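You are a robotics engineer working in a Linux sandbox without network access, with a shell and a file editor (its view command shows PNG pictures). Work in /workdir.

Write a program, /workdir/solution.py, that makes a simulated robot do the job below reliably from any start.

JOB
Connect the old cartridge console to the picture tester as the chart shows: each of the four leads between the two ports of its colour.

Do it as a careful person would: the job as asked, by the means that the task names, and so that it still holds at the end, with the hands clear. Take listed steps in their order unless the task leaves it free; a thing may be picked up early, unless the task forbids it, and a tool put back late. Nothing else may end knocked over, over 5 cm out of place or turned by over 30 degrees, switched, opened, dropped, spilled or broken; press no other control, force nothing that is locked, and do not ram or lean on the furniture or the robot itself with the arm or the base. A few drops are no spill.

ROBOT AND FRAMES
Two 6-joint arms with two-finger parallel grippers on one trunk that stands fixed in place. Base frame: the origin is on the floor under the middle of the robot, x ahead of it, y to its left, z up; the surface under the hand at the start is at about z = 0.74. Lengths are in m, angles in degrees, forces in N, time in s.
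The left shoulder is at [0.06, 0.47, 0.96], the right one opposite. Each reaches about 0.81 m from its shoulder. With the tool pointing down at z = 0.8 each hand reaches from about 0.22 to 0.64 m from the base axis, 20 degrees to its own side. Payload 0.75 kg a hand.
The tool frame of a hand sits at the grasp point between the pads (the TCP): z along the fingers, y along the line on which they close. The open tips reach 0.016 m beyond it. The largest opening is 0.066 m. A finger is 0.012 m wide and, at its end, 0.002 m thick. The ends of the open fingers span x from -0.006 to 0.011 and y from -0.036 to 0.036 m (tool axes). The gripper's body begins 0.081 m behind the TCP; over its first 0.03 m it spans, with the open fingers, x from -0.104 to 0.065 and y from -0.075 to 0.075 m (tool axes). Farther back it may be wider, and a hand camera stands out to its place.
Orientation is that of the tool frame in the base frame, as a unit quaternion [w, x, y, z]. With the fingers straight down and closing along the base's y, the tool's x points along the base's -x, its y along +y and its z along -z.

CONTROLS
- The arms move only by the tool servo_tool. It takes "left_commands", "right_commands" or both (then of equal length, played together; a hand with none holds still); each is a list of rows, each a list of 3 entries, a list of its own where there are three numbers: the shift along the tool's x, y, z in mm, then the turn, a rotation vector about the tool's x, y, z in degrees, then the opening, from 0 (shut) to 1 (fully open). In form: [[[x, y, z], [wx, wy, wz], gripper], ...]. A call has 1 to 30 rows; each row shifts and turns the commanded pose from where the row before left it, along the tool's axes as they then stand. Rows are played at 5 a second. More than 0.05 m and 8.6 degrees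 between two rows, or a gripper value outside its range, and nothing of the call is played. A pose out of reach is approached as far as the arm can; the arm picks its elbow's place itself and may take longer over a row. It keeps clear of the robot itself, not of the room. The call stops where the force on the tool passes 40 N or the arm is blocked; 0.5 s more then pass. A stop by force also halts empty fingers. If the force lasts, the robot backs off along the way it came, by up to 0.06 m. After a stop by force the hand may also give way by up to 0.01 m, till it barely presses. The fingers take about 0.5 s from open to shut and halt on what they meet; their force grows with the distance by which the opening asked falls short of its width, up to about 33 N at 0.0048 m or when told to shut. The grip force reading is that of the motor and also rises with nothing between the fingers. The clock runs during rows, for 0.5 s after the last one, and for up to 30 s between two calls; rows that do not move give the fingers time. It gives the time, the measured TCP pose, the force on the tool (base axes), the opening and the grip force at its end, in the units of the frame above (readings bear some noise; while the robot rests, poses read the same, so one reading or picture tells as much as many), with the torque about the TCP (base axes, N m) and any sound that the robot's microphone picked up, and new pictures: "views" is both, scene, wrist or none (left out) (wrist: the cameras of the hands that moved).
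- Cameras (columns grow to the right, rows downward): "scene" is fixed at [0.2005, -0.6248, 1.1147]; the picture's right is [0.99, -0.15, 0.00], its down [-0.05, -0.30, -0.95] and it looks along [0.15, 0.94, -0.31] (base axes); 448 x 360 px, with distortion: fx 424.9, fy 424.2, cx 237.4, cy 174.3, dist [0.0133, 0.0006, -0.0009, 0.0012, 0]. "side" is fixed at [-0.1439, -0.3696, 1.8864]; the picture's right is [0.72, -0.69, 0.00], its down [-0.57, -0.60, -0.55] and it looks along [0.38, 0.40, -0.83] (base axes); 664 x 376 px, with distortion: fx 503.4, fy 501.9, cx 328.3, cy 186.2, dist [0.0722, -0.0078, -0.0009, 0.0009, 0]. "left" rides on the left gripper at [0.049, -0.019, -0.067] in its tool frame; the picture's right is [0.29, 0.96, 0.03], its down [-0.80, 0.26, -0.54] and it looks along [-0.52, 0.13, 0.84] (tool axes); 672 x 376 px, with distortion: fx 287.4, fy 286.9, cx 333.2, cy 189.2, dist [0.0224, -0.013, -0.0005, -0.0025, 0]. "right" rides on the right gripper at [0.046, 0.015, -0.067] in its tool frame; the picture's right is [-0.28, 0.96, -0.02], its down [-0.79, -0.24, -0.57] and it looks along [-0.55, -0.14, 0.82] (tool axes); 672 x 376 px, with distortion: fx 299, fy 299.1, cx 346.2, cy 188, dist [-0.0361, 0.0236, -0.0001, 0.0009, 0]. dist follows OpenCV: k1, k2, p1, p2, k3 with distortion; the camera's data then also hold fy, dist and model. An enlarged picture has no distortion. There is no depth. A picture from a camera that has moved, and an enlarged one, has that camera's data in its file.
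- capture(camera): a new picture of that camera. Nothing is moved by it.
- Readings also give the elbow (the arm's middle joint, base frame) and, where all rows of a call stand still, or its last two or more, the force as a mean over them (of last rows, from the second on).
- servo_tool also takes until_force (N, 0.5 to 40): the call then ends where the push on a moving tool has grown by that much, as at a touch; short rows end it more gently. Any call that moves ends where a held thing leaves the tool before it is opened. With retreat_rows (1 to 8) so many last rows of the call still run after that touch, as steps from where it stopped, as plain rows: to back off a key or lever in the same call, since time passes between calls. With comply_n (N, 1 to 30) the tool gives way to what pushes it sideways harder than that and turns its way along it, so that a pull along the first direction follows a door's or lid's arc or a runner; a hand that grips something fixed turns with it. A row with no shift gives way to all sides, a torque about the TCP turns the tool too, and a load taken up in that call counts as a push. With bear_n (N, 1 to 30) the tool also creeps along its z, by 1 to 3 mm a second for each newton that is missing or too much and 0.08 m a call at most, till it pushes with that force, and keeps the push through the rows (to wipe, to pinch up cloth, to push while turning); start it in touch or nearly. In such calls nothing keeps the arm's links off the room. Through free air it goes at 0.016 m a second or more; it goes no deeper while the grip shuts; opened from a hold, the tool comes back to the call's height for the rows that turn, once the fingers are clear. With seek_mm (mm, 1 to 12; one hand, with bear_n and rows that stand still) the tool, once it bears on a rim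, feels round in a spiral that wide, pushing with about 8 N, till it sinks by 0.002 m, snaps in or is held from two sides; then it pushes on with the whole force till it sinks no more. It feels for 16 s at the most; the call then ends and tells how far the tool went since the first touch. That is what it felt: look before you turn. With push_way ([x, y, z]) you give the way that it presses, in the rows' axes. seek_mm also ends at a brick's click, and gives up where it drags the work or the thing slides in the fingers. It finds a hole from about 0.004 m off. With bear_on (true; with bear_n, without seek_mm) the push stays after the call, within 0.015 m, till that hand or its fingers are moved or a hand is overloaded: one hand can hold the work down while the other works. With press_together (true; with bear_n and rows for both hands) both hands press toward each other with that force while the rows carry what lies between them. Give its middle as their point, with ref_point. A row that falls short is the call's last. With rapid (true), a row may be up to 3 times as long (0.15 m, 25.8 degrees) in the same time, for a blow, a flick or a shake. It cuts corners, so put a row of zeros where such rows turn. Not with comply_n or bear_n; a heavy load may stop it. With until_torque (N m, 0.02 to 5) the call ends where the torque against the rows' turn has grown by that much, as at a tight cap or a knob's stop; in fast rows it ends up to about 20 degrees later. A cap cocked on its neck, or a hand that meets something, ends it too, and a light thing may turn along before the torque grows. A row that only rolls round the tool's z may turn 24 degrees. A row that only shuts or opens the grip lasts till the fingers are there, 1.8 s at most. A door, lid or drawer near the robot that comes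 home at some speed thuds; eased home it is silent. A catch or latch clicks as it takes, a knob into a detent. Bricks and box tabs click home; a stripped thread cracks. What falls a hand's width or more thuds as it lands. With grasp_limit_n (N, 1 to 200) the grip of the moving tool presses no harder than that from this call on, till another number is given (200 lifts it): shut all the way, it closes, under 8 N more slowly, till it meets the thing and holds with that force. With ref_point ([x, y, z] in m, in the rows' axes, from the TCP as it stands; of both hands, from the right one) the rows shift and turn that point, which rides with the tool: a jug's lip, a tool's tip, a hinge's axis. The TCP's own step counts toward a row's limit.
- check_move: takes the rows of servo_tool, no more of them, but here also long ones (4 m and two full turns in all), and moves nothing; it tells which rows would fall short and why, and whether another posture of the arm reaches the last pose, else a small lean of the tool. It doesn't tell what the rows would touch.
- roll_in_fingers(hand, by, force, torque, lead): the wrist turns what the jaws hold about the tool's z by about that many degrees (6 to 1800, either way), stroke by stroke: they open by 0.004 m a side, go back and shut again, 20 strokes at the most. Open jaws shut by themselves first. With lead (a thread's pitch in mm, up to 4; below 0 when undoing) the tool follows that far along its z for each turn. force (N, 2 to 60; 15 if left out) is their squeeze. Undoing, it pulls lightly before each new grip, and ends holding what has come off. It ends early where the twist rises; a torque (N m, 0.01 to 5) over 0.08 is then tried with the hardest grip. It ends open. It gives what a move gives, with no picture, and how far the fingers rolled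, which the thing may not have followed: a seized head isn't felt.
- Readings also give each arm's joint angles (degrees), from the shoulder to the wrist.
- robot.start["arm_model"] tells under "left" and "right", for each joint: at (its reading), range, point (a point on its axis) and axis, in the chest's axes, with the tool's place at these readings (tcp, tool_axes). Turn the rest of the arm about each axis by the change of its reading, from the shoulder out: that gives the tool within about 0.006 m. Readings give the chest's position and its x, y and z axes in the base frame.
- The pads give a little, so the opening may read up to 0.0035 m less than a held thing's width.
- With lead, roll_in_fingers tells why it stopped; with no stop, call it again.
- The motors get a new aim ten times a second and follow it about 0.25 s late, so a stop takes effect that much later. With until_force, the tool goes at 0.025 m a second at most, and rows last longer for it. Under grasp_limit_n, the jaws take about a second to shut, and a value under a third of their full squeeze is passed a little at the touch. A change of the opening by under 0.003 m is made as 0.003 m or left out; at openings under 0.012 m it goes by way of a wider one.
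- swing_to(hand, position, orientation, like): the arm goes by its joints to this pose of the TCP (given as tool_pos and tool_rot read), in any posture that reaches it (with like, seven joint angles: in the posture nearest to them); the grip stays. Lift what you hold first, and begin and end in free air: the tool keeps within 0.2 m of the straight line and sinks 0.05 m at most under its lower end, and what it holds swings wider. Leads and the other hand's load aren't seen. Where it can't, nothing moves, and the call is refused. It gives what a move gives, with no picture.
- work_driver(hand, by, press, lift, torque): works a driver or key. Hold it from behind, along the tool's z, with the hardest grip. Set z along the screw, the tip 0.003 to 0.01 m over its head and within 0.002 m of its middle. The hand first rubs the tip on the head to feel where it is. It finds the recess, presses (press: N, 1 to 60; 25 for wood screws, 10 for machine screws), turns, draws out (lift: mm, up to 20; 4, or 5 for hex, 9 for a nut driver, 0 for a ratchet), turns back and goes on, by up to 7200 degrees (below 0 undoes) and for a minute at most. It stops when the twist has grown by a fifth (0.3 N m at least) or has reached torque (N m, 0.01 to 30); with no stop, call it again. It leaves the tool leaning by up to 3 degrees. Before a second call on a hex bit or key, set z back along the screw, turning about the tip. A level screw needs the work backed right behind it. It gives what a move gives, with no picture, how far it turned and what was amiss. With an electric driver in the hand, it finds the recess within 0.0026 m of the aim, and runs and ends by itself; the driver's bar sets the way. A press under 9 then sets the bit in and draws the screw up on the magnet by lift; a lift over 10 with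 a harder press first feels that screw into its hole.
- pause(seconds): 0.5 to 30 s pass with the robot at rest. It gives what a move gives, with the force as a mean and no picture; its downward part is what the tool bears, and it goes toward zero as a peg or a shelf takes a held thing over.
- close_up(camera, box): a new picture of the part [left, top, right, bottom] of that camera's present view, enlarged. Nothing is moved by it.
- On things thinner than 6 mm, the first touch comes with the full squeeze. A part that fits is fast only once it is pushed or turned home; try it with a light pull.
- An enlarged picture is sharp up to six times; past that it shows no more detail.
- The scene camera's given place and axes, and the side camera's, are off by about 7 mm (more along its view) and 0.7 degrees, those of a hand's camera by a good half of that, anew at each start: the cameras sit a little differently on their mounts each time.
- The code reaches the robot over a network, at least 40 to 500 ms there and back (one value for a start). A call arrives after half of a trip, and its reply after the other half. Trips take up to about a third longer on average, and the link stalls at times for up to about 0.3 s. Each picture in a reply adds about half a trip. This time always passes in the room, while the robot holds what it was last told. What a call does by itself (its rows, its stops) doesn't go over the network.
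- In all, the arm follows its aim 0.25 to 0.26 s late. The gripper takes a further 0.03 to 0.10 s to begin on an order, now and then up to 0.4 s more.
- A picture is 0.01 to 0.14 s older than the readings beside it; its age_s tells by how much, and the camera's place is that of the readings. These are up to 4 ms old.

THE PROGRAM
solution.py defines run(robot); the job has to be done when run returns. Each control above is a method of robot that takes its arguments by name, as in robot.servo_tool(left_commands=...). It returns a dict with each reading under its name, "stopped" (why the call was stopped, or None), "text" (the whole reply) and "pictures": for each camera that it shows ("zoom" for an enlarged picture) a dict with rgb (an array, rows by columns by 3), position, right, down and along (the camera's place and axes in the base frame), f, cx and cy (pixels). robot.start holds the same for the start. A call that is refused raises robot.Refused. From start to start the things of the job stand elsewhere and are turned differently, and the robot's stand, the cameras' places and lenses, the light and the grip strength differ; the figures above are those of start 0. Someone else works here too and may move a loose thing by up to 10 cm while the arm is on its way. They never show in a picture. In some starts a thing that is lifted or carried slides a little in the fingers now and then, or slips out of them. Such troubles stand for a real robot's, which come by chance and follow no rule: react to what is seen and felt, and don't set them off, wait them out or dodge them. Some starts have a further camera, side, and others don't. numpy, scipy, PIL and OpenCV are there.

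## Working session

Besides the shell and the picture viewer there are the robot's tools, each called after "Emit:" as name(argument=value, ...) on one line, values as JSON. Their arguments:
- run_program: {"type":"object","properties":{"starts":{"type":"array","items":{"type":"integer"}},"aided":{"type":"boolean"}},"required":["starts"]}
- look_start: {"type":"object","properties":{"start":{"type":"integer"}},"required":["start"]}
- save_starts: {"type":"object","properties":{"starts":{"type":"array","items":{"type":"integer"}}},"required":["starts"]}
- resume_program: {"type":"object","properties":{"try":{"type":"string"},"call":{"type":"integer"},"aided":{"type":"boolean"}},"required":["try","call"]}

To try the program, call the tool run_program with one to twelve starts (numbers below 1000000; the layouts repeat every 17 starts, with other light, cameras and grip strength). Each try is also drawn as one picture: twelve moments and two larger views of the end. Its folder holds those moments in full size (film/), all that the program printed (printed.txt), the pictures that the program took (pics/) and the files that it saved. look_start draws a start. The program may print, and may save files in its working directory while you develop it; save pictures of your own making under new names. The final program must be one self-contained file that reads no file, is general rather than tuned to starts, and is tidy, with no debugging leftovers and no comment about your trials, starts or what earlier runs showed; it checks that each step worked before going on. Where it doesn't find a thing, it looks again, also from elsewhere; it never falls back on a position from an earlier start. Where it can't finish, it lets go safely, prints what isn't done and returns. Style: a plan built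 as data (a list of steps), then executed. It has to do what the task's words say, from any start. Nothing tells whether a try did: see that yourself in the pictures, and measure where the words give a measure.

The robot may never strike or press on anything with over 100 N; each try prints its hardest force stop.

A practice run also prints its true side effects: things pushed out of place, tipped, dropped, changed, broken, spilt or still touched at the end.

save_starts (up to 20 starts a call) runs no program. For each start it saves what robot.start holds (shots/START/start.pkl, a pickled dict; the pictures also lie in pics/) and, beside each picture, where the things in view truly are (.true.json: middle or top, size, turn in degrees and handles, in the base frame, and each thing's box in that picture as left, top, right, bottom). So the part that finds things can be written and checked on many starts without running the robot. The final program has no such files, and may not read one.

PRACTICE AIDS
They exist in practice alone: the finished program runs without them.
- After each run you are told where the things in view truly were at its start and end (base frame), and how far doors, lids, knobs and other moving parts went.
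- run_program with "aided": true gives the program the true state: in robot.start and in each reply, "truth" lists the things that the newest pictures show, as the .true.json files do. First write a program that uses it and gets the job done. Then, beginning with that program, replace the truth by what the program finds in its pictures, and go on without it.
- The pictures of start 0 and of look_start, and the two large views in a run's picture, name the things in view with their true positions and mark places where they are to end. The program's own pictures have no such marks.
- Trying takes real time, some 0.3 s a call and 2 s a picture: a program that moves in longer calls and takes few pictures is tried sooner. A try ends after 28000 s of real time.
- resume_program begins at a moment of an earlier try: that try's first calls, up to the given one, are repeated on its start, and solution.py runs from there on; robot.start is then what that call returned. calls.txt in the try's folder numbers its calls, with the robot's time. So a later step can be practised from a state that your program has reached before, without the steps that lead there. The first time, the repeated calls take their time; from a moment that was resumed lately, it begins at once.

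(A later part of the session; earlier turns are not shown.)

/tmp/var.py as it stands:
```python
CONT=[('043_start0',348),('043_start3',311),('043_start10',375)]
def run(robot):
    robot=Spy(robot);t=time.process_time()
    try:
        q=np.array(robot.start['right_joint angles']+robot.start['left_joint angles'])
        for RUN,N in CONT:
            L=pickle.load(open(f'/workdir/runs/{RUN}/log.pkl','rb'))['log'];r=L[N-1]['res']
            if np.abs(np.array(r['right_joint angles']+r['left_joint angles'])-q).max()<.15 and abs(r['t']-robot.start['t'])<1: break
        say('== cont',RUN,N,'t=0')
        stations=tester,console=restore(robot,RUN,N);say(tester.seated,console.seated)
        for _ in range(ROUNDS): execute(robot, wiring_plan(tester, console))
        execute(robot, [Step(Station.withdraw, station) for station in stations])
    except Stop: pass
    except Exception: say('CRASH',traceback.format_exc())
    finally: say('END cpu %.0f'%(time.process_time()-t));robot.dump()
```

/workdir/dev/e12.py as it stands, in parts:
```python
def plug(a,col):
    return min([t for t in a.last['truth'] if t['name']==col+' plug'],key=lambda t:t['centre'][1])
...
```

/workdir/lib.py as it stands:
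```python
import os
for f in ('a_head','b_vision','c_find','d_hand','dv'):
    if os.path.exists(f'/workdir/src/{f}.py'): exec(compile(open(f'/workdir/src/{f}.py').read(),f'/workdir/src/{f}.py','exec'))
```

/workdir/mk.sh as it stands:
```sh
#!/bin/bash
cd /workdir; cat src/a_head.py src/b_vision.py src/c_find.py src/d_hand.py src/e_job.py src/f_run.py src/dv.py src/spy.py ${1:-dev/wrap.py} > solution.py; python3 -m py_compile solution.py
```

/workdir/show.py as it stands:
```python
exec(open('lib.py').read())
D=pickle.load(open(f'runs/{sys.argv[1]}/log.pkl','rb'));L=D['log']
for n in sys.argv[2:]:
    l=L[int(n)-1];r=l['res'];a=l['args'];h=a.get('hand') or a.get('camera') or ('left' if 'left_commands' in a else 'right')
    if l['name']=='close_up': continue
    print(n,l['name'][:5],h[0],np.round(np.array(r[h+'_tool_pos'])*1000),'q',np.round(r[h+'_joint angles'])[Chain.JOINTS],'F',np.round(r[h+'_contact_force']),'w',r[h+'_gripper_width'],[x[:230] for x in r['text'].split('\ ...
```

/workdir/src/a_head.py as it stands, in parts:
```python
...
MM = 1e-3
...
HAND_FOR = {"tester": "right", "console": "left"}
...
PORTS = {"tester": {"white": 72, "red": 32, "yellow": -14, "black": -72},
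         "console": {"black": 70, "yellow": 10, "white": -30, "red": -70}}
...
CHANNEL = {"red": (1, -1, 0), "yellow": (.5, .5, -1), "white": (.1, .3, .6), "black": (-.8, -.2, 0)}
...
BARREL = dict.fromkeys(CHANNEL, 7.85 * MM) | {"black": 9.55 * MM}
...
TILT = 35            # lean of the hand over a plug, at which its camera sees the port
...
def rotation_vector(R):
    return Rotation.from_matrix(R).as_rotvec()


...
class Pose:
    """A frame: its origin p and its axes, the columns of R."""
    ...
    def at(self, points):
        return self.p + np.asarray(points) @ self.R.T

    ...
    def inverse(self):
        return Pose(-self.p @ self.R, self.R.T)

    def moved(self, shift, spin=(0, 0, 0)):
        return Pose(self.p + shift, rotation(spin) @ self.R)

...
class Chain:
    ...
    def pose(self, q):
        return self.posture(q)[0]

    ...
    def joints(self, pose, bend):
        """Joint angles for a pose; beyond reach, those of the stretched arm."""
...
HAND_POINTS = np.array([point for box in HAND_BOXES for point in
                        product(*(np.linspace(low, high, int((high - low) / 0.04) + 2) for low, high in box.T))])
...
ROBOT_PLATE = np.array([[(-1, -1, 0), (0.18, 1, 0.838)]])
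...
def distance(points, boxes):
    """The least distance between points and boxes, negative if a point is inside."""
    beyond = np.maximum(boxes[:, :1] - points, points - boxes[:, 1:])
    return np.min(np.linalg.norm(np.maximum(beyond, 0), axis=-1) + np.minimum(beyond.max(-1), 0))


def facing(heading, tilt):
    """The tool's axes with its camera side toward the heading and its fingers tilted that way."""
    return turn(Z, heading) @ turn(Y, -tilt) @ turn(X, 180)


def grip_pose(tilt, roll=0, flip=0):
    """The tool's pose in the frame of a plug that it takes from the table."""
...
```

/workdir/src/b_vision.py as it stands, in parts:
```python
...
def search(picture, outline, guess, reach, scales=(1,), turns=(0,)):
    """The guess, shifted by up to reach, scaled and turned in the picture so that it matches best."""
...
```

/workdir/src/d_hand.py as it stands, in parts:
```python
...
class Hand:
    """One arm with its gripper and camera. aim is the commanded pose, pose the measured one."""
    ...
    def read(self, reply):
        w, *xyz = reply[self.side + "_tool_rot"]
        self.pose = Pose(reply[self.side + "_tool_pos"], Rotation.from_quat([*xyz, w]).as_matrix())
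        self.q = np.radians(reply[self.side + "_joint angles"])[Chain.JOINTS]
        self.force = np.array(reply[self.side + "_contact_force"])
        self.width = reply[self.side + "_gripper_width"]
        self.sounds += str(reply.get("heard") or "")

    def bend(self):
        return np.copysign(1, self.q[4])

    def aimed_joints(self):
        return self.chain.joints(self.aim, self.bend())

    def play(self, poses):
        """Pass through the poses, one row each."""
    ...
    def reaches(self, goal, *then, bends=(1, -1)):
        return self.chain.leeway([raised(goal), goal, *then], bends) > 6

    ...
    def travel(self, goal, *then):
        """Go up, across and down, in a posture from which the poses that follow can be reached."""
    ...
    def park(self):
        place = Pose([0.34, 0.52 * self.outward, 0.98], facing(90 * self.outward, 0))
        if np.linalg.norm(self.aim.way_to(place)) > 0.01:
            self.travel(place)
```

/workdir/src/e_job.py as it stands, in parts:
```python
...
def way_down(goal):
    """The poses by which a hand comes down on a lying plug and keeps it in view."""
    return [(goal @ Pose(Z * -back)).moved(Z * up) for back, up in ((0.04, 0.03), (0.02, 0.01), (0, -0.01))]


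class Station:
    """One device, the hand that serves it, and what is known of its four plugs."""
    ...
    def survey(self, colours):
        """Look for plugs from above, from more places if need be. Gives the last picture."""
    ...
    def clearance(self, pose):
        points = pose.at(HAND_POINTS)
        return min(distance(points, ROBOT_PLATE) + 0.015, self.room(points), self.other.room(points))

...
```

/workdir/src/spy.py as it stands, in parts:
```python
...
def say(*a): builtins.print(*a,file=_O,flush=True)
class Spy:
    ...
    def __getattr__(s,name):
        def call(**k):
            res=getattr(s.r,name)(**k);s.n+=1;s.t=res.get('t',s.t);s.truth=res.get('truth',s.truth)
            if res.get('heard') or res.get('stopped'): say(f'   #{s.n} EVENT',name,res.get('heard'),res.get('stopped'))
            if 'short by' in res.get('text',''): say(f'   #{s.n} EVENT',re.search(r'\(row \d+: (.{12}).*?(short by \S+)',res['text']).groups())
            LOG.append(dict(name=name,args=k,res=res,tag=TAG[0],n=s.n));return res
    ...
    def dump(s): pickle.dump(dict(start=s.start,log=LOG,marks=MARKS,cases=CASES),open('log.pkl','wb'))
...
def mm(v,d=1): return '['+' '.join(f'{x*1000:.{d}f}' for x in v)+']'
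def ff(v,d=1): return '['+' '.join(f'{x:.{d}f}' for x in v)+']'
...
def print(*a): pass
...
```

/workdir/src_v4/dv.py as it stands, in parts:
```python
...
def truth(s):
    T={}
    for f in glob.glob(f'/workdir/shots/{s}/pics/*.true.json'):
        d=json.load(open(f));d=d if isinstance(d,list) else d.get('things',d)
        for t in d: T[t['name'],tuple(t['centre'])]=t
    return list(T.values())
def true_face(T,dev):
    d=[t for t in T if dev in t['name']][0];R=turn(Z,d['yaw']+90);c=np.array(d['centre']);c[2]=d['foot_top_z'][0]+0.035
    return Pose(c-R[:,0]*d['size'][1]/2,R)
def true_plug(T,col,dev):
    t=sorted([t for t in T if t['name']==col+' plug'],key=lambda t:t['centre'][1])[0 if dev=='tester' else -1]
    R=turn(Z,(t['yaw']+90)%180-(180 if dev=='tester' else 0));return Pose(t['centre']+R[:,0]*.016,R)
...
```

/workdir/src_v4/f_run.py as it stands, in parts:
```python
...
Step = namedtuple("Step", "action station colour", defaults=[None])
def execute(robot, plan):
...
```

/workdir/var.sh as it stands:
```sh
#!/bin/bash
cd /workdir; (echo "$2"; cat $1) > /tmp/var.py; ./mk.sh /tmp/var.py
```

```bash
cd /workdir && awk '/== console yellow/{f=1} /#236 SETBACK/{exit} f' runs/051_start19/out.txt | grep -E ' port | roll | push 0' | cut -c1-100 | sed -E 's/ port d\[[^]]*\]//; s/\(\[.*//' | head -50; echo; awk '/== console red/{f=1} /== tester white/{exit} f' runs/051_start23/out.txt | grep -E ' port | roll | push 0|SETB' | cut -c1-100 | sed -E 's/ port d\[[^]]*\]//; s/\(\[.*//' | head -60
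```

```text
  #71 roll 0
  #77 163 0.87 tip[-13.5 -0.5 -0.7] ang[0.3 -0.5] F[4 -3 -3]
  #81 207 0.94 tip[-3.0 0.1 -1.0] ang[0.3 0.2] F[1 -0 1]
  #91 199 0.98 tip[0.5 -0.6 -0.4] ang[0.1 0.5] F[-5 2 2]
  #92 push 0 tip[1.7 -0.8 -2.2] ang[0.9 0.0] F[-8 -0 2] 
  #94 194 0.97 tip[1.7 -0.2 -0.9] ang[1.2 2.4] F[-8 -0 2]
  #97 193 0.96 tip[2.1 -0.3 -0.4] ang[-0.6 5.1] F[-3 -1 1]
  #100 192 0.96 tip[1.5 0.2 -0.0] ang[0.9 5.6] F[-5 2 -1]
  #103 195 0.97 tip[1.7 0.2 -0.4] ang[0.0 6.3] F[-3 -3 -2]
  #106 189 0.94 tip[1.1 0.7 -0.1] ang[0.3 5.6] F[-6 1 1]
  #109 193 0.96 tip[1.4 0.3 -0.1] ang[-0.3 5.0] F[-3 -2 1]
  #112 187 0.94 tip[1.2 0.6 -0.3] ang[0.6 3.6] F[-6 -1 -0]
  #120 186 0.93 tip[-14.2 0.5 1.2] ang[1.5 1.9] F[-0 -0 -2]
  #126 210 0.95 tip[-3.6 0.1 -0.3] ang[0.8 1.3] F[-1 1 1]
  #136 191 0.9 tip[-0.3 -0.7 -1.9] ang[-0.1 0.3] F[1 -1 -0]
  #146 190 0.93 tip[1.1 -0.4 -0.1] ang[0.1 0.1] F[-5 2 0]
  #147 push 0 tip[2.7 -0.3 -0.8] ang[1.0 -0.1] F[-8 2 0] 
  #149 175 0.91 tip[2.6 -0.2 -0.7] ang[1.2 -0.1] F[-8 2 0]
  #152 158 0.88 tip[3.6 -0.2 -0.7] ang[-1.3 3.4] F[0 -2 -2]
  #155 157 0.88 tip[3.4 -0.2 -0.8] ang[0.6 -0.1] F[-8 1 3]
  #158 154 0.85 tip[3.8 -0.3 -0.7] ang[-1.0 1.0] F[-1 -2 -3]
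  #161 147 0.84 tip[3.9 -0.2 -0.8] ang[0.3 -2.1] F[-6 -2 3]
  #164 144 0.77 tip[3.3 0.0 -0.2] ang[1.0 9.1] F[-6 -2 2]
  #167 141 0.77 tip[2.9 -0.2 -0.4] ang[0.7 5.0] F[-6 -2 -0]
  #170 135 0.75 tip[3.6 -0.1 -0.4] ang[-0.8 3.0] F[1 -5 -4]
  #173 137 0.76 tip[3.7 -0.1 -0.6] ang[0.0 -2.2] F[-4 -3 3]
  #176 129 0.69 tip[3.3 -0.1 -0.8] ang[-0.4 -5.0] F[-5 -3 4]
  #176 129 0.69 tip[3.3 -0.1 -0.8] ang[-0.4 -5.0] F[-5 -3 4]
  #179 123 0.65 tip[3.1 -2.2 -9.1] ang[-4.1 -11.2] F[-5 -2 -4]
  #179 125 0.66 tip[3.1 -2.2 -9.1] ang[-4.1 -11.2] F[-5 -2 -4]
  #187 211 0.97 tip[-11.0 -1.4 6.8] ang[-3.4 -4.7] F[0 -1 1]
  #193 208 0.94 tip[-2.8 0.3 -1.8] ang[-0.9 -3.3] F[1 -1 0]
  #200 178 0.94 tip[3.0 -1.0 -1.0] ang[-0.4 -1.6] F[-7 3 3]
  #201 push 0 tip[2.0 -1.2 -3.6] ang[-0.3 -1.9] F[-2 2 -0] 
  #203 185 0.92 tip[1.3 -0.3 -1.3] ang[3.0 1.4] F[-2 2 -0]
  #206 183 0.92 tip[2.2 -0.2 -4.7] ang[1.7 1.8] F[-2 1 1]
  #209 182 0.91 tip[2.7 0.8 -6.8] ang[1.7 2.2] F[-3 1 -0]
  #217 207 0.96 tip[-9.2 -2.7 -7.3] ang[-0.6 4.4] F[-1 0 1]
  #223 210 0.97 tip[-5.3 0.1 1.5] ang[0.8 3.1] F[-2 1 0]
  #229 165 0.93 tip[2.3 0.9 5.2] ang[1.6 2.7] F[-4 1 0]
  #230 push 0 tip[4.0 4.1 4.7] ang[1.0 2.2] F[-5 2 1] 
  #232 159 0.94 tip[4.3 4.1 3.6] ang[2.0 3.0] F[-5 2 1]
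  #235 169 0.93 tip[3.9 6.3 2.9] ang[1.7 3.2] F[-4 3 -1]

  #345 roll 0
  #352 44 0.86 tip[-12.8 0.3 1.1] ang[-0.0 -1.9] F[1 -2 -2]
  #355 55 0.76 tip[-1.7 0.1 -6.1] ang[0.6 -0.9] F[1 -2 0]
  #365 53 0.82 tip[-0.0 1.3 -1.3] ang[0.8 -0.2] F[-5 4 -2]
  #370 61 0.97 tip[0.7 -0.4 -0.7] ang[0.4 -0.3] F[-9 3 -0]
  #371 push 0 tip[2.5 -1.5 0.6] ang[0.1 -0.2] F[-6 4 -1] 
  #373 60 0.94 tip[1.2 -0.4 0.5] ang[-0.5 -0.4] F[-6 4 -1]
  #376 65 0.97 tip[0.9 -0.6 0.6] ang[-2.0 -1.5] F[-1 -2 -2]
  #379 58 0.88 tip[-0.3 -0.9 2.0] ang[-0.4 -2.3] F[-6 2 -2]
  #383 54 0.82 tip[-12.6 -2.0 4.3] ang[0.2 -1.5] F[-1 3 0]
  #386 62 0.83 tip[-3.1 0.3 -1.4] ang[0.2 -0.9] F[2 -1 -1]
  #396 56 0.88 tip[0.7 0.5 -1.1] ang[-0.0 0.1] F[-2 -3 -3]
  #397 push 0 tip[0.9 0.5 0.5] ang[0.4 0.2] F[-5 -2 -4] 
  #399 52 0.83 tip[0.7 0.8 0.4] ang[0.3 -0.2] F[-5 -2 -4]
  #402 62 0.94 tip[1.5 0.1 -0.1] ang[-2.0 -0.8] F[-2 -4 -7]
  #405 57 0.85 tip[0.6 0.9 -0.1] ang[-0.7 -4.2] F[-4 -1 -2]
  #408 60 0.85 tip[0.2 1.0 0.3] ang[-1.9 -5.8] F[-3 -4 -2]
  #411 59 0.86 tip[0.5 0.8 -0.3] ang[-0.2 -10.3] F[-5 -0 0]
  #414 72 0.94 tip[0.8 0.8 -0.8] ang[-1.6 -11.5] F[-3 -4 -1]
  #417 66 0.94 tip[1.9 0.1 -1.2] ang[0.2 -12.7] F[-9 -2 2]
  #425 65 0.9 tip[-13.6 2.6 0.3] ang[1.3 -1.9] F[1 -1 0]
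  #430 68 0.96 tip[-3.3 0.7 -1.8] ang[0.3 -0.5] F[2 -2 -3]
  #440 62 0.95 tip[0.2 0.8 -2.5] ang[0.3 0.7] F[-1 -1 -3]
  #441 push 0 tip[1.2 -0.3 0.3] ang[-0.1 0.9] F[-1 -0 -2] 
  #443 70 1.0 tip[0.9 -0.0 0.4] ang[-0.1 0.4] F[-1 -0 -2]
  #447 68 0.91 tip[-11.7 0.2 3.1] ang[0.4 1.0] F[-1 0 -2]
  #450 66 1.0 tip[-2.7 -0.1 0.6] ang[-0.1 0.2] F[1 -2 -2]
  #460 64 0.93 tip[0.2 -0.4 1.2] ang[-0.3 -0.2] F[-1 -1 -2]
  #461 push 0 tip[0.4 2.1 1.5] ang[0.2 -0.4] F[-3 0 -2] 
  #463 65 0.92 tip[0.2 2.1 1.3] ang[0.5 -0.4] F[-3 0 -2]
  #464 SETBACK the plug does not snap in
  #515 roll 0
  #522 43 0.77 tip[-11.0 1.1 -2.5] ang[0.3 -1.9] F[1 0 1]
  #524 62 0.86 tip[-4.0 -0.9 -1.4] ang[0.6 -0.9] F[-1 2 2]
  #534 59 0.97 tip[1.3 0.2 0.0] ang[0.6 -0.2] F[-3 2 1]
  #535 push 0 tip[2.1 -0.3 -0.6] ang[0.9 -0.1] F[-8 4 0] 
  #537 60 0.98 tip[1.8 -0.0 -0.5] ang[0.9 -0.2] F[-8 4 0]
  #540 55 0.96 tip[2.8 -0.1 -0.5] ang[-2.0 2.0] F[-4 -0 -1]
  #543 46 1.0 tip[3.3 -0.2 -0.5] ang[0.9 1.9] F[-9 3 5]
  #546 44 0.96 tip[4.0 -0.1 -0.6] ang[0.0 1.4] F[-8 1 5]
  #549 51 1.0 tip[4.8 -0.2 -0.1] ang[-1.4 -0.2] F[-3 -1 -5]
```

```bash
cd /workdir && grep -B12 "#207 SETBACK" runs/051_start23/out.txt | cut -c1-110; python3 show.py 051_start23 204 205 206 207 | cut -c1-110; grep -B22 "#396 SETBACK" runs/051_start24/out.txt | cut -c1-110
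```

```text
== console yellow t=246
  #192 survey yellow [360 426 748] 99 [(65, 1.0), (29, 0.77)]
  #195 lying yellow [353 419 747] 99 [(65, 0.93), (40, 0.71)]
  #198 lying yellow [354 419 749] 99 [(65, 0.94), (42, 0.7)]
     sink [-0.0 -0.3 10.8] [0 -0 2]
     sink [-0.0 -0.2 7.1] [0 0 2]
     sink [0.3 -0.2 4.5] [0 -0 2]
     sink [0.8 -0.3 2.7] [-1 0 11]
     sink [1.1 -0.2 2.6] [-4 1 26]
  fingers 0 0
  #206 down err[-0.4 -0.4 2.8] F[-2 -2 5] toolz[0 -0]  room20
   #207 EVENT servo_tool None stopped in row 1 (left hand): the force on the tool passed its limit at 40 N (th
  #207 SETBACK stopped in row 1 (left hand): the force on the tool passed its limit at 40 N (the readings are 
204 servo l [358. 401. 762.] q [ 13.  20. 131.   0.  30. -68.] F [-1.  0. 11.] w 0.0246 ["left joints allow a 
205 servo l [358. 401. 762.] q [ 13.  20. 131.  -0.  29. -68.] F [-4.  1. 26.] w 0.025 ["left joints allow a t
206 servo l [357. 401. 762.] q [ 13.  20. 131.  -0.  30. -68.] F [-2. -2.  5.] w 0.0242 ["left joints allow a 
207 servo l [355. 400. 762.] q [ 13.  20. 131.   0.  30. -68.] F [-1. -0.  4.] w 0.0096 ["left joints allow a 
  #353 port d[-1.1 0.6 -0.2] 73 0.95 tip[2.7 -0.2 -0.5] ang[1.5 -0.5] F[-4 0 -4]
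  #354 push 1 tip[3.8 -0.5 -0.1] ang[-1.4 -0.3] F[-1 -4 -7] ([0.509, 0.175, 0.783], -92.0, 0)
  #355 held [12.6 0.7 27.0] tilt 32.5 yaw 0.4 59 0.98 tip[3.8 -0.4 -0.7] ang[-1.2 -1.1] F[-1 -4 -7] f1106
  #356 port d[-0.3 -0.1 -0.2] 62 0.94 tip[3.9 -0.3 -0.4] ang[-1.3 -1.3] F[-1 -4 -7]
  #357 push 2 tip[6.1 0.7 6.5] ang[0.1 -0.9] F[-3 -1 -6] ([0.511, 0.175, 0.785], -92.0, 3)
  #358 held [11.8 0.9 28.3] tilt 35.5 yaw 0.7 58 0.98 tip[6.1 0.4 4.6] ang[-0.3 -4.0] F[-3 -1 -6] f1106
  #359 port d[1.4 0.6 5.7] 54 0.93 tip[4.8 -0.3 -0.9] ang[-0.2 -3.5] F[-3 -1 -6]
   #360 EVENT servo_tool snap None
  #360 push 3 tip[5.6 -2.0 -6.9] ang[0.3 -3.9] F[-1 -3 -1] ([0.509, 0.175, 0.783], -91.0, 0)
  #360 seated tip[5.6 -2.0 -6.9] ang[0.3 -3.9] F[-1 -3 -1] ([0.509, 0.175, 0.783], -91.0, 0)
== tester yellow t=523
  #370 survey yellow [370 -182 736] -103 [(65, 0.99), (32, 0.74)]
  #374 lying yellow [363 -176 738] -103 [(64, 0.99), (42, 0.74)]
  #377 lying yellow [362 -176 740] -102 [(59, 0.93), (31, 0.61)]
     sink [-1.8 0.7 11.4] [-0 0 1]
     sink [-0.9 -0.4 7.6] [-0 1 1]
     sink [-0.2 -0.6 6.4] [-3 -4 5]
     sink [0.1 -0.2 6.4] [-7 -9 16]
  fingers 1 0
     sink [-0.6 1.9 6.9] [-6 -0 22]
  #395 down err[-1.9 2.1 13.4] F[-5 -1 11] toolz[-15 8]  room33
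  #396 shut 0.0
  #396 SETBACK the fingers did not close on the plug alone
```

```bash
cd /workdir && cat > dev/h2.py <<'EOF'
def run(robot):
    robot=Spy(robot)
    try:
        for side in ('right','left'):
            h=Hand(robot,side);o=h.outward
            # play
            for P in (Pose([.42,.2*o,.90],facing(0,35)),Pose([.44,0,.90],facing(0,35))):
                h.travel(P);q0=h.aimed_joints();R=[]
                for sg in (1,-1,1,-1):
                    h.play([h.chain.pose(q0-sg*np.radians(1.5)*k) for k in (.5,1,1,.5,0)]);R.append(np.degrees(h.chain.joints(h.pose,h.bend())-q0))
                say(side,'play',ff((R[1]+R[3]-R[0]-R[2])/4,2),'sag',ff(np.mean(R,0),2))
            if abs(robot.start['chest position'][2]-CH)<1e-5 or CH==0:
              for x,y,hd,t,r in [(.30,.23,0,35,0),(.32,.23,0,35,0),(.335,.23,0,35,0),(.345,.23,0,35,0),(.30,.1,0,35,0),(.30,0,0,35,0),(.30,.33,0,35,0),(.26,.23,0,20,0),(.22,.31,90,35,0),(.24,.31,90,35,0),(.26,.31,90,35,0),(.22,.31,90,0,0),(.20,.31,90,0,0),(.22,.2,90,35,0),(.22,.2,90,0,0),(.25,.2,90,35,0),(.22,.1,90,35,0)]:
                G=Pose([x,y*o,.72],facing(hd*o,t))
                try: h.travel(G.moved(Z*.17))
                except Exception as e: say('  no',x,y,hd,t,str(e)[:80]);continue
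                st=h.aim.inverse()@G;rep=robot.check_move(**{side+'_commands':[[(st.p/MM).tolist(),[0,0,0],1]]})
                m=re.search(r'short by ([\d.]+) m',rep['text']);g=float(m.group(1)) if m else 0
                say(side,x,y,hd,t,'z=%.3f'%(.72+g),'model %.0f'%(1000*distance(G.moved(Z*g).at(HAND_POINTS),ROBOT_PLATE)),rep['text'][:330] if x==.30 and y==.23 else 'body' in rep['text'])
            h.park()
    except Exception: say('CRASH',traceback.format_exc())
    finally: robot.dump()
EOF
python3 - <<'EOF'
import pickle
S=pickle.load(open('/tmp/starts.pkl','rb'));print({s:S[s]['chest position'] for s in (9,26,43,60,0,17,34)})
EOF
./var.sh dev/h2.py "CH=0"
```

```text
{9: [0.0, 0.0001, 0.9601], 26: [0.0, -0.0002, 0.9601], 43: [-0.0003, -0.0, 0.9601], 60: [-0.0003, 0.0, 0.9601], 0: [-0.0, 0.0, 0.9602], 17: [0.0001, 0.0001, 0.96], 34: [0.0001, -0.0002, 0.9601]}
```

Emit:
run_program(starts=[26,19,23], aided=true)

```text
start 26: the program ran to its end; ended at 11 s after 8 calls; force stops 0; side effects: none; picture: runs/052_start26/film.png
truly, at the start (base frame, m): red lead middle [0.222, -0.048, 0.733]; red plug middle [0.254, 0.234, 0.736], turned -6.0 degrees; red plug middle [0.19, -0.33, 0.736], turned -7.0 degrees; black lead middle [0.275, -0.036, 0.733]; black plug middle [0.302, 0.247, 0.736], turned -5.0 degrees; black plug middle [0.248, -0.319, 0.736], turned -6.0 degrees; yellow lead middle [0.307, -0.032, 0.733]; yellow plug middle [0.334, 0.25, 0.736], turned -5.0 degrees; yellow plug middle [0.282, -0.315, 0.736], turned -5.0 degrees; white lead middle [0.368, -0.094, 0.733]; white plug middle [0.386, 0.189, 0.736], turned -4.0 degrees; white plug middle [0.351, -0.377, 0.736], turned -4.0 degrees; old cartridge console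 middle [0.467, 0.111, 0.777], turned -95.0 degrees; picture tester middle [0.434, -0.165, 0.773], turned -95.0 degrees; wiring chart middle [0.643, -0.063, 0.867], turned -95.0 degrees
truly, at the end (base frame, m): red lead middle [0.222, -0.048, 0.733]; red plug middle [0.254, 0.234, 0.736], turned -6.0 degrees; red plug middle [0.19, -0.33, 0.736], turned -7.0 degrees; black lead middle [0.275, -0.036, 0.733]; black plug middle [0.302, 0.247, 0.736], turned -5.0 degrees; black plug middle [0.248, -0.319, 0.736], turned -6.0 degrees; yellow lead middle [0.307, -0.032, 0.733]; yellow plug middle [0.334, 0.25, 0.736], turned -5.0 degrees; yellow plug middle [0.282, -0.315, 0.736], turned -5.0 degrees; white lead middle [0.368, -0.094, 0.733]; white plug middle [0.386, 0.189, 0.736], turned -4.0 degrees; white plug middle [0.351, -0.377, 0.736], turned -4.0 degrees; picture tester middle [0.434, -0.165, 0.773], turned -95.0 degrees; wiring chart middle [0.643, -0.063, 0.867], turned -95.0 degrees; old cartridge console middle [0.467, 0.111, 0.777], turned -95.0 degrees

start 19: the program ran to its end; ended at 12 s after 8 calls; force stops 0; side effects: none; picture: runs/052_start19/film.png
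truly, at the start (base frame, m): red lead middle [0.332, -0.021, 0.741]; red plug middle [0.387, 0.256, 0.744], turned -11.0 degrees; red plug middle [0.277, -0.299, 0.744], turned -11.0 degrees; black lead middle [0.357, -0.147, 0.742]; black plug middle [0.358, 0.135, 0.745], turned -7.0 degrees; black plug middle [0.352, -0.428, 0.744], turned -1.0 degrees; yellow lead middle [0.354, -0.147, 0.741]; yellow plug middle [0.41, 0.13, 0.744], turned -11.0 degrees; yellow plug middle [0.3, -0.425, 0.744], turned -11.0 degrees; white lead middle [0.388, -0.083, 0.743]; white plug middle [0.438, 0.196, 0.744], turned -12.0 degrees; white plug middle [0.324, -0.357, 0.744], turned 170.0 degrees; picture tester middle [0.498, -0.245, 0.78], turned -111.0 degrees; old cartridge console middle [0.523, 0.002, 0.784], turned -108.0 degrees
truly, at the end (base frame, m): red lead middle [0.332, -0.021, 0.741]; red plug middle [0.387, 0.256, 0.744], turned -11.0 degrees; red plug middle [0.277, -0.299, 0.744], turned -11.0 degrees; black lead middle [0.357, -0.147, 0.742]; black plug middle [0.358, 0.135, 0.745], turned -7.0 degrees; black plug middle [0.352, -0.428, 0.744], turned -1.0 degrees; yellow lead middle [0.354, -0.147, 0.741]; yellow plug middle [0.41, 0.13, 0.744], turned -11.0 degrees; yellow plug middle [0.3, -0.425, 0.744], turned -11.0 degrees; white lead middle [0.388, -0.083, 0.743]; white plug middle [0.438, 0.196, 0.744], turned -12.0 degrees; white plug middle [0.324, -0.357, 0.744], turned 170.0 degrees; old cartridge console middle [0.523, 0.002, 0.784], turned -108.0 degrees; picture tester middle [0.498, -0.245, 0.78], turned -111.0 degrees; wiring chart middle [0.713, -0.116, 0.868], turned -95.0 degrees

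start 23: the program ran to its end; ended at 100 s after 108 calls; force stops 0; side effects: none; picture: runs/052_start23/film.png
truly, at the start (base frame, m): red lead middle [0.294, 0.101, 0.749]; red plug middle [0.267, 0.383, 0.752], turned 5.0 degrees; red plug middle [0.32, -0.181, 0.752], turned 5.0 degrees; black lead middle [0.333, 0.031, 0.749]; black plug middle [0.316, 0.315, 0.752], turned 4.0 degrees; black plug middle [0.351, -0.252, 0.752], turned 3.0 degrees; yellow lead middle [0.381, 0.124, 0.749]; yellow plug middle [0.356, 0.406, 0.752], turned 5.0 degrees; yellow plug middle [0.406, -0.158, 0.752], turned 5.0 degrees; white lead middle [0.415, 0.121, 0.749]; white plug middle [0.389, 0.403, 0.752], turned 5.0 degrees; white plug middle [0.44, -0.161, 0.752], turned 5.0 degrees; old cartridge console middle [0.492, 0.295, 0.791], turned -85.0 degrees; picture tester middle [0.536, -0.012, 0.787], turned -84.0 degrees; wiring chart middle [0.72, 0.134, 0.883], turned -86.0 degrees
truly, at the end (base frame, m): red lead middle [0.294, 0.101, 0.749]; red plug middle [0.267, 0.383, 0.752], turned 5.0 degrees; red plug middle [0.32, -0.181, 0.752], turned 5.0 degrees; black lead middle [0.333, 0.031, 0.749]; black plug middle [0.351, -0.252, 0.752], turned 3.0 degrees; yellow lead middle [0.381, 0.124, 0.749]; yellow plug middle [0.356, 0.406, 0.752], turned 5.0 degrees; yellow plug middle [0.406, -0.158, 0.752], turned 5.0 degrees; white lead middle [0.415, 0.121, 0.749]; white plug middle [0.389, 0.403, 0.752], turned 5.0 degrees; white plug middle [0.44, -0.161, 0.752], turned 5.0 degrees; old cartridge console middle [0.492, 0.295, 0.791], turned -85.0 degrees
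```

```bash
cd /workdir && cat runs/052_start26/out.txt; grep play runs/052_start19/out.txt runs/052_start23/out.txt -h
```

```text
right play [0.16 0.75 0.28 0.20 0.25 -0.01] sag [0.14 1.00 0.19 0.29 0.23 0.01]
CRASH Traceback (most recent call last):
  File "solution.py", line 1344, in run
    h.travel(P);q0=h.aimed_joints();R=[]
    ~~~~~~~~^^^
  File "solution.py", line 645, in travel
    self.swing_to(end)
    ~~~~~~~~~~~~~^^^^^
  File "solution.py", line 626, in swing_to
    reply = self.robot.swing_to(hand=self.side, position=pose.p.tolist(), orientation=[w, *xyz],
                                like=np.insert(np.degrees(q), 2, 0).tolist())
  File "solution.py", line 1263, in call
    res=getattr(s.r,name)(**k);s.n+=1;s.t=res.get('t',s.t);s.truth=res.get('truth',s.truth)
           ~~~~~~~~~~~~^^
Refused: it found no way there; nothing moved

right play [0.10 0.61 0.50 0.04 0.10 0.21] sag [0.10 0.98 0.28 0.09 0.14 0.07]
right play [0.16 0.65 0.33 0.36 0.35 -0.20] sag [0.07 0.88 0.54 -0.12 0.01 0.40]
right play [0.03 0.59 0.27 0.21 0.33 0.06] sag [-0.11 1.26 0.50 0.23 -0.17 0.00]
left play [0.09 0.66 0.35 0.25 0.23 -0.14] sag [0.01 0.86 0.37 0.18 0.09 -0.08]
left play [0.02 0.70 0.10 0.28 0.31 -0.05] sag [0.09 1.41 0.55 0.15 0.05 0.16]
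```

```bash
cd /workdir && grep -v play runs/052_start23/out.txt | cut -c1-420
```

```text
   #16 EVENT ('the arm woul', 'short by 0.098')
right 0.3 0.23 0 35 z=0.818 model -7 right hand would fall short: row 1 (row 1: the arm would meet the robot's body; short by 0.098 m and 0.0 degrees; no clear posture reaches the last pose from here)
   #18 EVENT ('the arm woul', 'short by 0.095')
right 0.32 0.23 0 35 z=0.815 model -1 True
   #20 EVENT ('the arm woul', 'short by 0.087')
right 0.335 0.23 0 35 z=0.807 model 14 True
right 0.345 0.23 0 35 z=0.720 model 2 False
   #24 EVENT ('the arm woul', 'short by 0.098')
right 0.3 0.1 0 35 z=0.818 model -7 True
   #26 EVENT ('the arm woul', 'short by 0.098')
right 0.3 0 0 35 z=0.818 model -7 True
   #29 EVENT ('the arm woul', 'short by 0.098')
right 0.3 0.33 0 35 z=0.818 model -7 True
   #31 EVENT ('the arm woul', 'short by 0.064')
right 0.26 0.23 0 20 z=0.784 model -4 True
   #34 EVENT ('the arm woul', 'short by 0.118')
right 0.22 0.31 90 35 z=0.838 model 14 True
   #36 EVENT ('the arm woul', 'short by 0.068')
right 0.24 0.31 90 35 z=0.788 model -12 True
right 0.26 0.31 90 35 z=0.720 model 4 False
   #40 EVENT ('the arm woul', 'short by 0.113')
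right 0.22 0.31 90 0 z=0.833 model 17 True
   #42 EVENT ('the arm woul', 'short by 0.133')
right 0.2 0.31 90 0 z=0.853 model 5 True
   #45 EVENT ('the arm woul', 'short by 0.118')
right 0.22 0.2 90 35 z=0.838 model 14 True
   #47 EVENT ('the arm woul', 'short by 0.113')
right 0.22 0.2 90 0 z=0.833 model 17 True
   #49 EVENT ('the arm woul', 'short by 0.067')
right 0.25 0.2 90 35 z=0.787 model -6 True
   #51 EVENT ('the arm woul', 'short by 0.118')
right 0.22 0.1 90 35 z=0.838 model 14 True
   #70 EVENT ('the arm woul', 'short by 0.098')
left 0.3 0.23 0 35 z=0.818 model -7 left hand would fall short: row 1 (row 1: the arm would meet the robot's body; short by 0.098 m and 0.0 degrees; no clear posture reaches the last pose from here)
   #72 EVENT ('the arm woul', 'short by 0.095')
left 0.32 0.23 0 35 z=0.815 model -1 True
   #74 EVENT ('the arm woul', 'short by 0.087')
left 0.335 0.23 0 35 z=0.807 model 14 True
left 0.345 0.23 0 35 z=0.720 model 2 False
   #78 EVENT ('the arm woul', 'short by 0.098')
left 0.3 0.1 0 35 z=0.818 model -7 True
   #80 EVENT ('the arm woul', 'short by 0.098')
left 0.3 0 0 35 z=0.818 model -7 True
   #83 EVENT ('the arm woul', 'short by 0.098')
left 0.3 0.33 0 35 z=0.818 model -7 True
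   #85 EVENT ('the arm woul', 'short by 0.064')
left 0.26 0.23 0 20 z=0.784 model -4 True
   #88 EVENT ('the arm woul', 'short by 0.118')
left 0.22 0.31 90 35 z=0.838 model 14 True
   #90 EVENT ('the arm woul', 'short by 0.068')
left 0.24 0.31 90 35 z=0.788 model -12 True
left 0.26 0.31 90 35 z=0.720 model 4 False
   #94 EVENT ('the arm woul', 'short by 0.113')
left 0.22 0.31 90 0 z=0.833 model 17 True
   #96 EVENT ('the arm woul', 'short by 0.133')
left 0.2 0.31 90 0 z=0.853 model 5 True
   #99 EVENT ('the arm woul', 'short by 0.118')
left 0.22 0.2 90 35 z=0.838 model 14 True
   #101 EVENT ('the arm woul', 'short by 0.113')
left 0.22 0.2 90 0 z=0.833 model 17 True
   #103 EVENT ('the arm woul', 'short by 0.067')
left 0.25 0.2 90 35 z=0.787 model -6 True
   #105 EVENT ('the arm woul', 'short by 0.118')
left 0.22 0.1 90 35 z=0.838 model 14 True
```

```bash
cd /workdir && sed -i "s/if 'short by' in res.get('text',''): say/if 'short by' in res.get('text','') and name!='check_move': say/" src/spy.py && cat > dev/h3.py <<'EOF'
def run(robot):
    robot=Spy(robot)
    try:
        S=tester,console=[Station(robot,d) for d in HAND_FOR];tester.other,console.other=console,tester
        execute(robot,[Step(Station.explore,s) for s in S[::-1]])
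        s=tester;h=s.hand;s.survey(['red']);plug=s.lying['red'];say(mm(plug.p));texts={}
        for flip in (0,180):
          for tilt in (0,15,-15,30,-30):
            o=[]
            for roll in (-30,-24,-16,16,24,30,36):
                G=plug@grip_pose(tilt,roll,flip);st=h.aim.inverse()@G
                t=robot.check_move(right_commands=[[(st.p/MM).tolist(),np.degrees(rotation_vector(st.R)).tolist(),1]])['text']
                k=texts.setdefault(re.sub(r'-?[\d.]+','N',t),(len(texts),t))[0]
                o.append('%d:%d/%.0f%s'%(roll,k,s.clearance(G)*1000,'' if h.reaches(*way_down(G)) else 'x'))
            say(flip,tilt,*o)
        for k,t in texts.values(): say(k,t)
    except Exception: say('CRASH',traceback.format_exc())
    finally: robot.dump()
EOF
./mk.sh dev/h3.py
```

```text
(no output)
```

Emit:
run_program(starts=[26], aided=true)

```text
start 26: the program ran to its end; ended at 51 s after 92 calls; force stops 0; side effects: none; picture: runs/053_start26/film.png
truly, at the start (base frame, m): red lead middle [0.222, -0.048, 0.733]; red plug middle [0.254, 0.234, 0.736], turned -6.0 degrees; red plug middle [0.19, -0.33, 0.736], turned -7.0 degrees; black lead middle [0.275, -0.036, 0.733]; black plug middle [0.302, 0.247, 0.736], turned -5.0 degrees; black plug middle [0.248, -0.319, 0.736], turned -6.0 degrees; yellow lead middle [0.307, -0.032, 0.733]; yellow plug middle [0.334, 0.25, 0.736], turned -5.0 degrees; yellow plug middle [0.282, -0.315, 0.736], turned -5.0 degrees; white lead middle [0.368, -0.094, 0.733]; white plug middle [0.386, 0.189, 0.736], turned -4.0 degrees; white plug middle [0.351, -0.377, 0.736], turned -4.0 degrees; old cartridge console middle [0.467, 0.111, 0.777], turned -95.0 degrees; picture tester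 middle [0.434, -0.165, 0.773], turned -95.0 degrees; wiring chart middle [0.643, -0.063, 0.867], turned -95.0 degrees
truly, at the end (base frame, m): red lead middle [0.222, -0.048, 0.733]; red plug middle [0.254, 0.234, 0.736], turned -6.0 degrees; red plug middle [0.19, -0.33, 0.736], turned -7.0 degrees; black lead middle [0.275, -0.036, 0.733]; black plug middle [0.302, 0.247, 0.736], turned -5.0 degrees; black plug middle [0.248, -0.319, 0.736], turned -6.0 degrees; yellow lead middle [0.307, -0.032, 0.733]; yellow plug middle [0.334, 0.25, 0.736], turned -5.0 degrees; yellow plug middle [0.282, -0.315, 0.736], turned -5.0 degrees; white lead middle [0.368, -0.094, 0.733]; white plug middle [0.386, 0.189, 0.736], turned -4.0 degrees; white plug middle [0.351, -0.377, 0.736], turned -4.0 degrees; picture tester middle [0.434, -0.165, 0.773], turned -95.0 degrees
```

```bash
cd /workdir && grep -vE 'panel|==' runs/053_start26/out.txt | cut -c1-330; cat > t28.py <<'EOF'
exec(open('lib.py').read())
for k in range(17):
    T=truth(k);o=[]
    for dev in HAND_FOR:
        P=true_face(T,dev)
        o.append('%s rear %.0f plugx %.0f'%(dev,1000*min((P@Pose([-.015-BARREL[c],PORTS[dev][c]*MM,0])@grip_pose(TILT)).at(HAND_POINTS)[:,0].min()-.18 for c in CHANNEL),1000*min(true_plug(T,c,dev).p[0] for c in CHANNEL)))
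    print(k,*o)
EOF
python3 t28.py
```

```text
  #22 survey red [194 -347 742] -98 [(65, 0.67)]
[193.5 -346.5 742.0]
0 0 -30:0/14 -24:0/14 -16:0/6 16:0/-28 24:0/-42 30:0/-52 36:0/-63
0 15 -30:0/16 -24:0/12 -16:0/5 16:0/-37 24:0/-50 30:0/-60 36:0/-64
0 -15 -30:0/14 -24:0/10 -16:0/2 16:0/-37x 24:0/-50x 30:0/-60x 36:0/-71x
0 30 -30:0/4 -24:0/-1 -16:0/-8 16:0/-47 24:0/-51 30:0/-59 36:0/-65
0 -30 -30:0/4 -24:0/-1 -16:0/-8 16:0/-50x 24:0/-63x 30:0/-70x 36:0/-70x
180 0 -30:1/14 -24:1/14 -16:0/6 16:0/-28 24:0/-42 30:0/-52 36:0/-63
180 15 -30:0/16 -24:0/12 -16:0/5 16:0/-37 24:0/-50 30:0/-60 36:0/-64
180 -15 -30:1/14 -24:1/10 -16:0/2 16:0/-37x 24:0/-50x 30:0/-60x 36:0/-71x
180 30 -30:0/4 -24:0/-1 -16:0/-8 16:0/-47 24:0/-51 30:0/-59 36:0/-65
180 -30 -30:1/4 -24:1/-1 -16:0/-8 16:0/-50x 24:0/-63x 30:0/-70x 36:0/-70x
0 right hand would fall short: row 1 (row 1: the arm would meet the robot's body; short by 0.096 m and 17.0 degrees; no clear posture reaches the last pose from here)
1 right hand would fall short: row 1 (row 1: joint 6 at its end (1 is at the shoulder); short by 0.083 m and 65.0 degrees; no clear posture reaches the last pose from here)
0 tester rear 7 plugx 255 console rear 4 plugx 259
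1 tester rear 86 plugx 306 console rear 92 plugx 363
2 tester rear 28 plugx 274 console rear 56 plugx 360
3 tester rear -12 plugx 220 console rear 9 plugx 257
4 tester rear 57 plugx 314 console rear 72 plugx 278
5 tester rear 47 plugx 263 console rear 20 plugx 245
6 tester rear 80 plugx 321 console rear 36 plugx 266
7 tester rear 48 plugx 284 console rear 58 plugx 258
8 tester rear 53 plugx 276 console rear 57 plugx 311
9 tester rear -24 plugx 188 console rear 11 plugx 256
10 tester rear 25 plugx 278 console rear 69 plugx 345
11 tester rear 38 plugx 268 console rear 63 plugx 307
12 tester rear 54 plugx 286 console rear 24 plugx 246
13 tester rear -21 plugx 232 console rear -1 plugx 261
14 tester rear 37 plugx 311 console rear 52 plugx 291
15 tester rear 44 plugx 272 console rear 25 plugx 273
16 tester rear 41 plugx 286 console rear 10 plugx 236
```

```bash
cd /workdir && sed -i 's/texts={}/texts={};h.grip(.36)/; s/tolist(),1\]\]/tolist(),.36]]/; s/(-30,-24,-16,16,24,30,36)/(-36,-30,-24,-16,-8)/' dev/h3.py && ./mk.sh dev/h3.py
```

```text
(no output)
```

Emit:
run_program(starts=[26], aided=true)

```text
start 26: the program ran to its end; ended at 50 s after 73 calls; force stops 0; side effects: none; picture: runs/054_start26/film.png
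truly, at the start (base frame, m): red lead middle [0.222, -0.048, 0.733]; red plug middle [0.254, 0.234, 0.736], turned -6.0 degrees; red plug middle [0.19, -0.33, 0.736], turned -7.0 degrees; black lead middle [0.275, -0.036, 0.733]; black plug middle [0.302, 0.247, 0.736], turned -5.0 degrees; black plug middle [0.248, -0.319, 0.736], turned -6.0 degrees; yellow lead middle [0.307, -0.032, 0.733]; yellow plug middle [0.334, 0.25, 0.736], turned -5.0 degrees; yellow plug middle [0.282, -0.315, 0.736], turned -5.0 degrees; white lead middle [0.368, -0.094, 0.733]; white plug middle [0.386, 0.189, 0.736], turned -4.0 degrees; white plug middle [0.351, -0.377, 0.736], turned -4.0 degrees; old cartridge console middle [0.467, 0.111, 0.777], turned -95.0 degrees; picture tester middle [0.434, -0.165, 0.773], turned -95.0 degrees; wiring chart middle [0.643, -0.063, 0.867], turned -95.0 degrees
truly, at the end (base frame, m): red lead middle [0.222, -0.048, 0.733]; red plug middle [0.254, 0.234, 0.736], turned -6.0 degrees; red plug middle [0.19, -0.33, 0.736], turned -7.0 degrees; black lead middle [0.275, -0.036, 0.733]; black plug middle [0.302, 0.247, 0.736], turned -5.0 degrees; black plug middle [0.248, -0.319, 0.736], turned -6.0 degrees; yellow lead middle [0.307, -0.032, 0.733]; yellow plug middle [0.334, 0.25, 0.736], turned -5.0 degrees; yellow plug middle [0.282, -0.315, 0.736], turned -5.0 degrees; white lead middle [0.368, -0.094, 0.733]; white plug middle [0.386, 0.189, 0.736], turned -4.0 degrees; white plug middle [0.351, -0.377, 0.736], turned -4.0 degrees; picture tester middle [0.434, -0.165, 0.773], turned -95.0 degrees
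```

```bash
cd /workdir && grep -vE 'panel|==' runs/054_start26/out.txt | cut -c1-330
```

```text
  #22 survey red [193 -347 742] -97 [(65, 0.67)]
[193.2 -346.8 742.5]
0 0 -36:0/14 -30:0/14 -24:0/14 -16:1/6 -8:1/-3
0 15 -36:0/16 -30:0/15 -24:0/12 -16:1/6 -8:1/-3
0 -15 -36:0/14 -30:0/14 -24:1/10 -16:1/2 -8:1/-6
0 30 -36:0/10 -30:1/4 -24:1/-0 -16:1/-8 -8:1/-17
0 -30 -36:1/8 -30:1/4 -24:1/-0 -16:1/-8 -8:2/-17
180 0 -36:0/14 -30:3/14 -24:3/14 -16:4/6 -8:1/-3
180 15 -36:0/16 -30:0/15 -24:0/12 -16:4/6 -8:1/-3
180 -15 -36:3/14 -30:3/14 -24:4/10 -16:1/2 -8:1/-6
180 30 -36:0/10 -30:0/4 -24:1/-0 -16:1/-8 -8:1/-17
180 -30 -36:4/8 -30:4/4 -24:4/-0 -16:1/-8 -8:2/-17
0 every row is in reach
1 right hand would fall short: row 1 (row 1: the arm would meet the robot's body; short by 0.047 m and 6.0 degrees; no clear posture reaches the last pose from here; it does with the tool turned by [-9.0, 12.0, 3.0] degrees about the base axes)
2 right hand would fall short: row 1 (row 1: the arm would meet the robot's body; short by 0.068 m and 17.0 degrees; no clear posture reaches the last pose from here)
3 right hand would fall short: row 1 (row 1: joint 6 at its end (1 is at the shoulder); short by 0.082 m and 65.0 degrees; another posture of the arm reaches the last pose)
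4 right hand would fall short: row 1 (row 1: joint 6 at its end (1 is at the shoulder); short by 0.064 m and 50.0 degrees; no clear posture reaches the last pose from here; it does with the tool turned by [2.0, 15.0, 0.0] degrees about the base axes)
```

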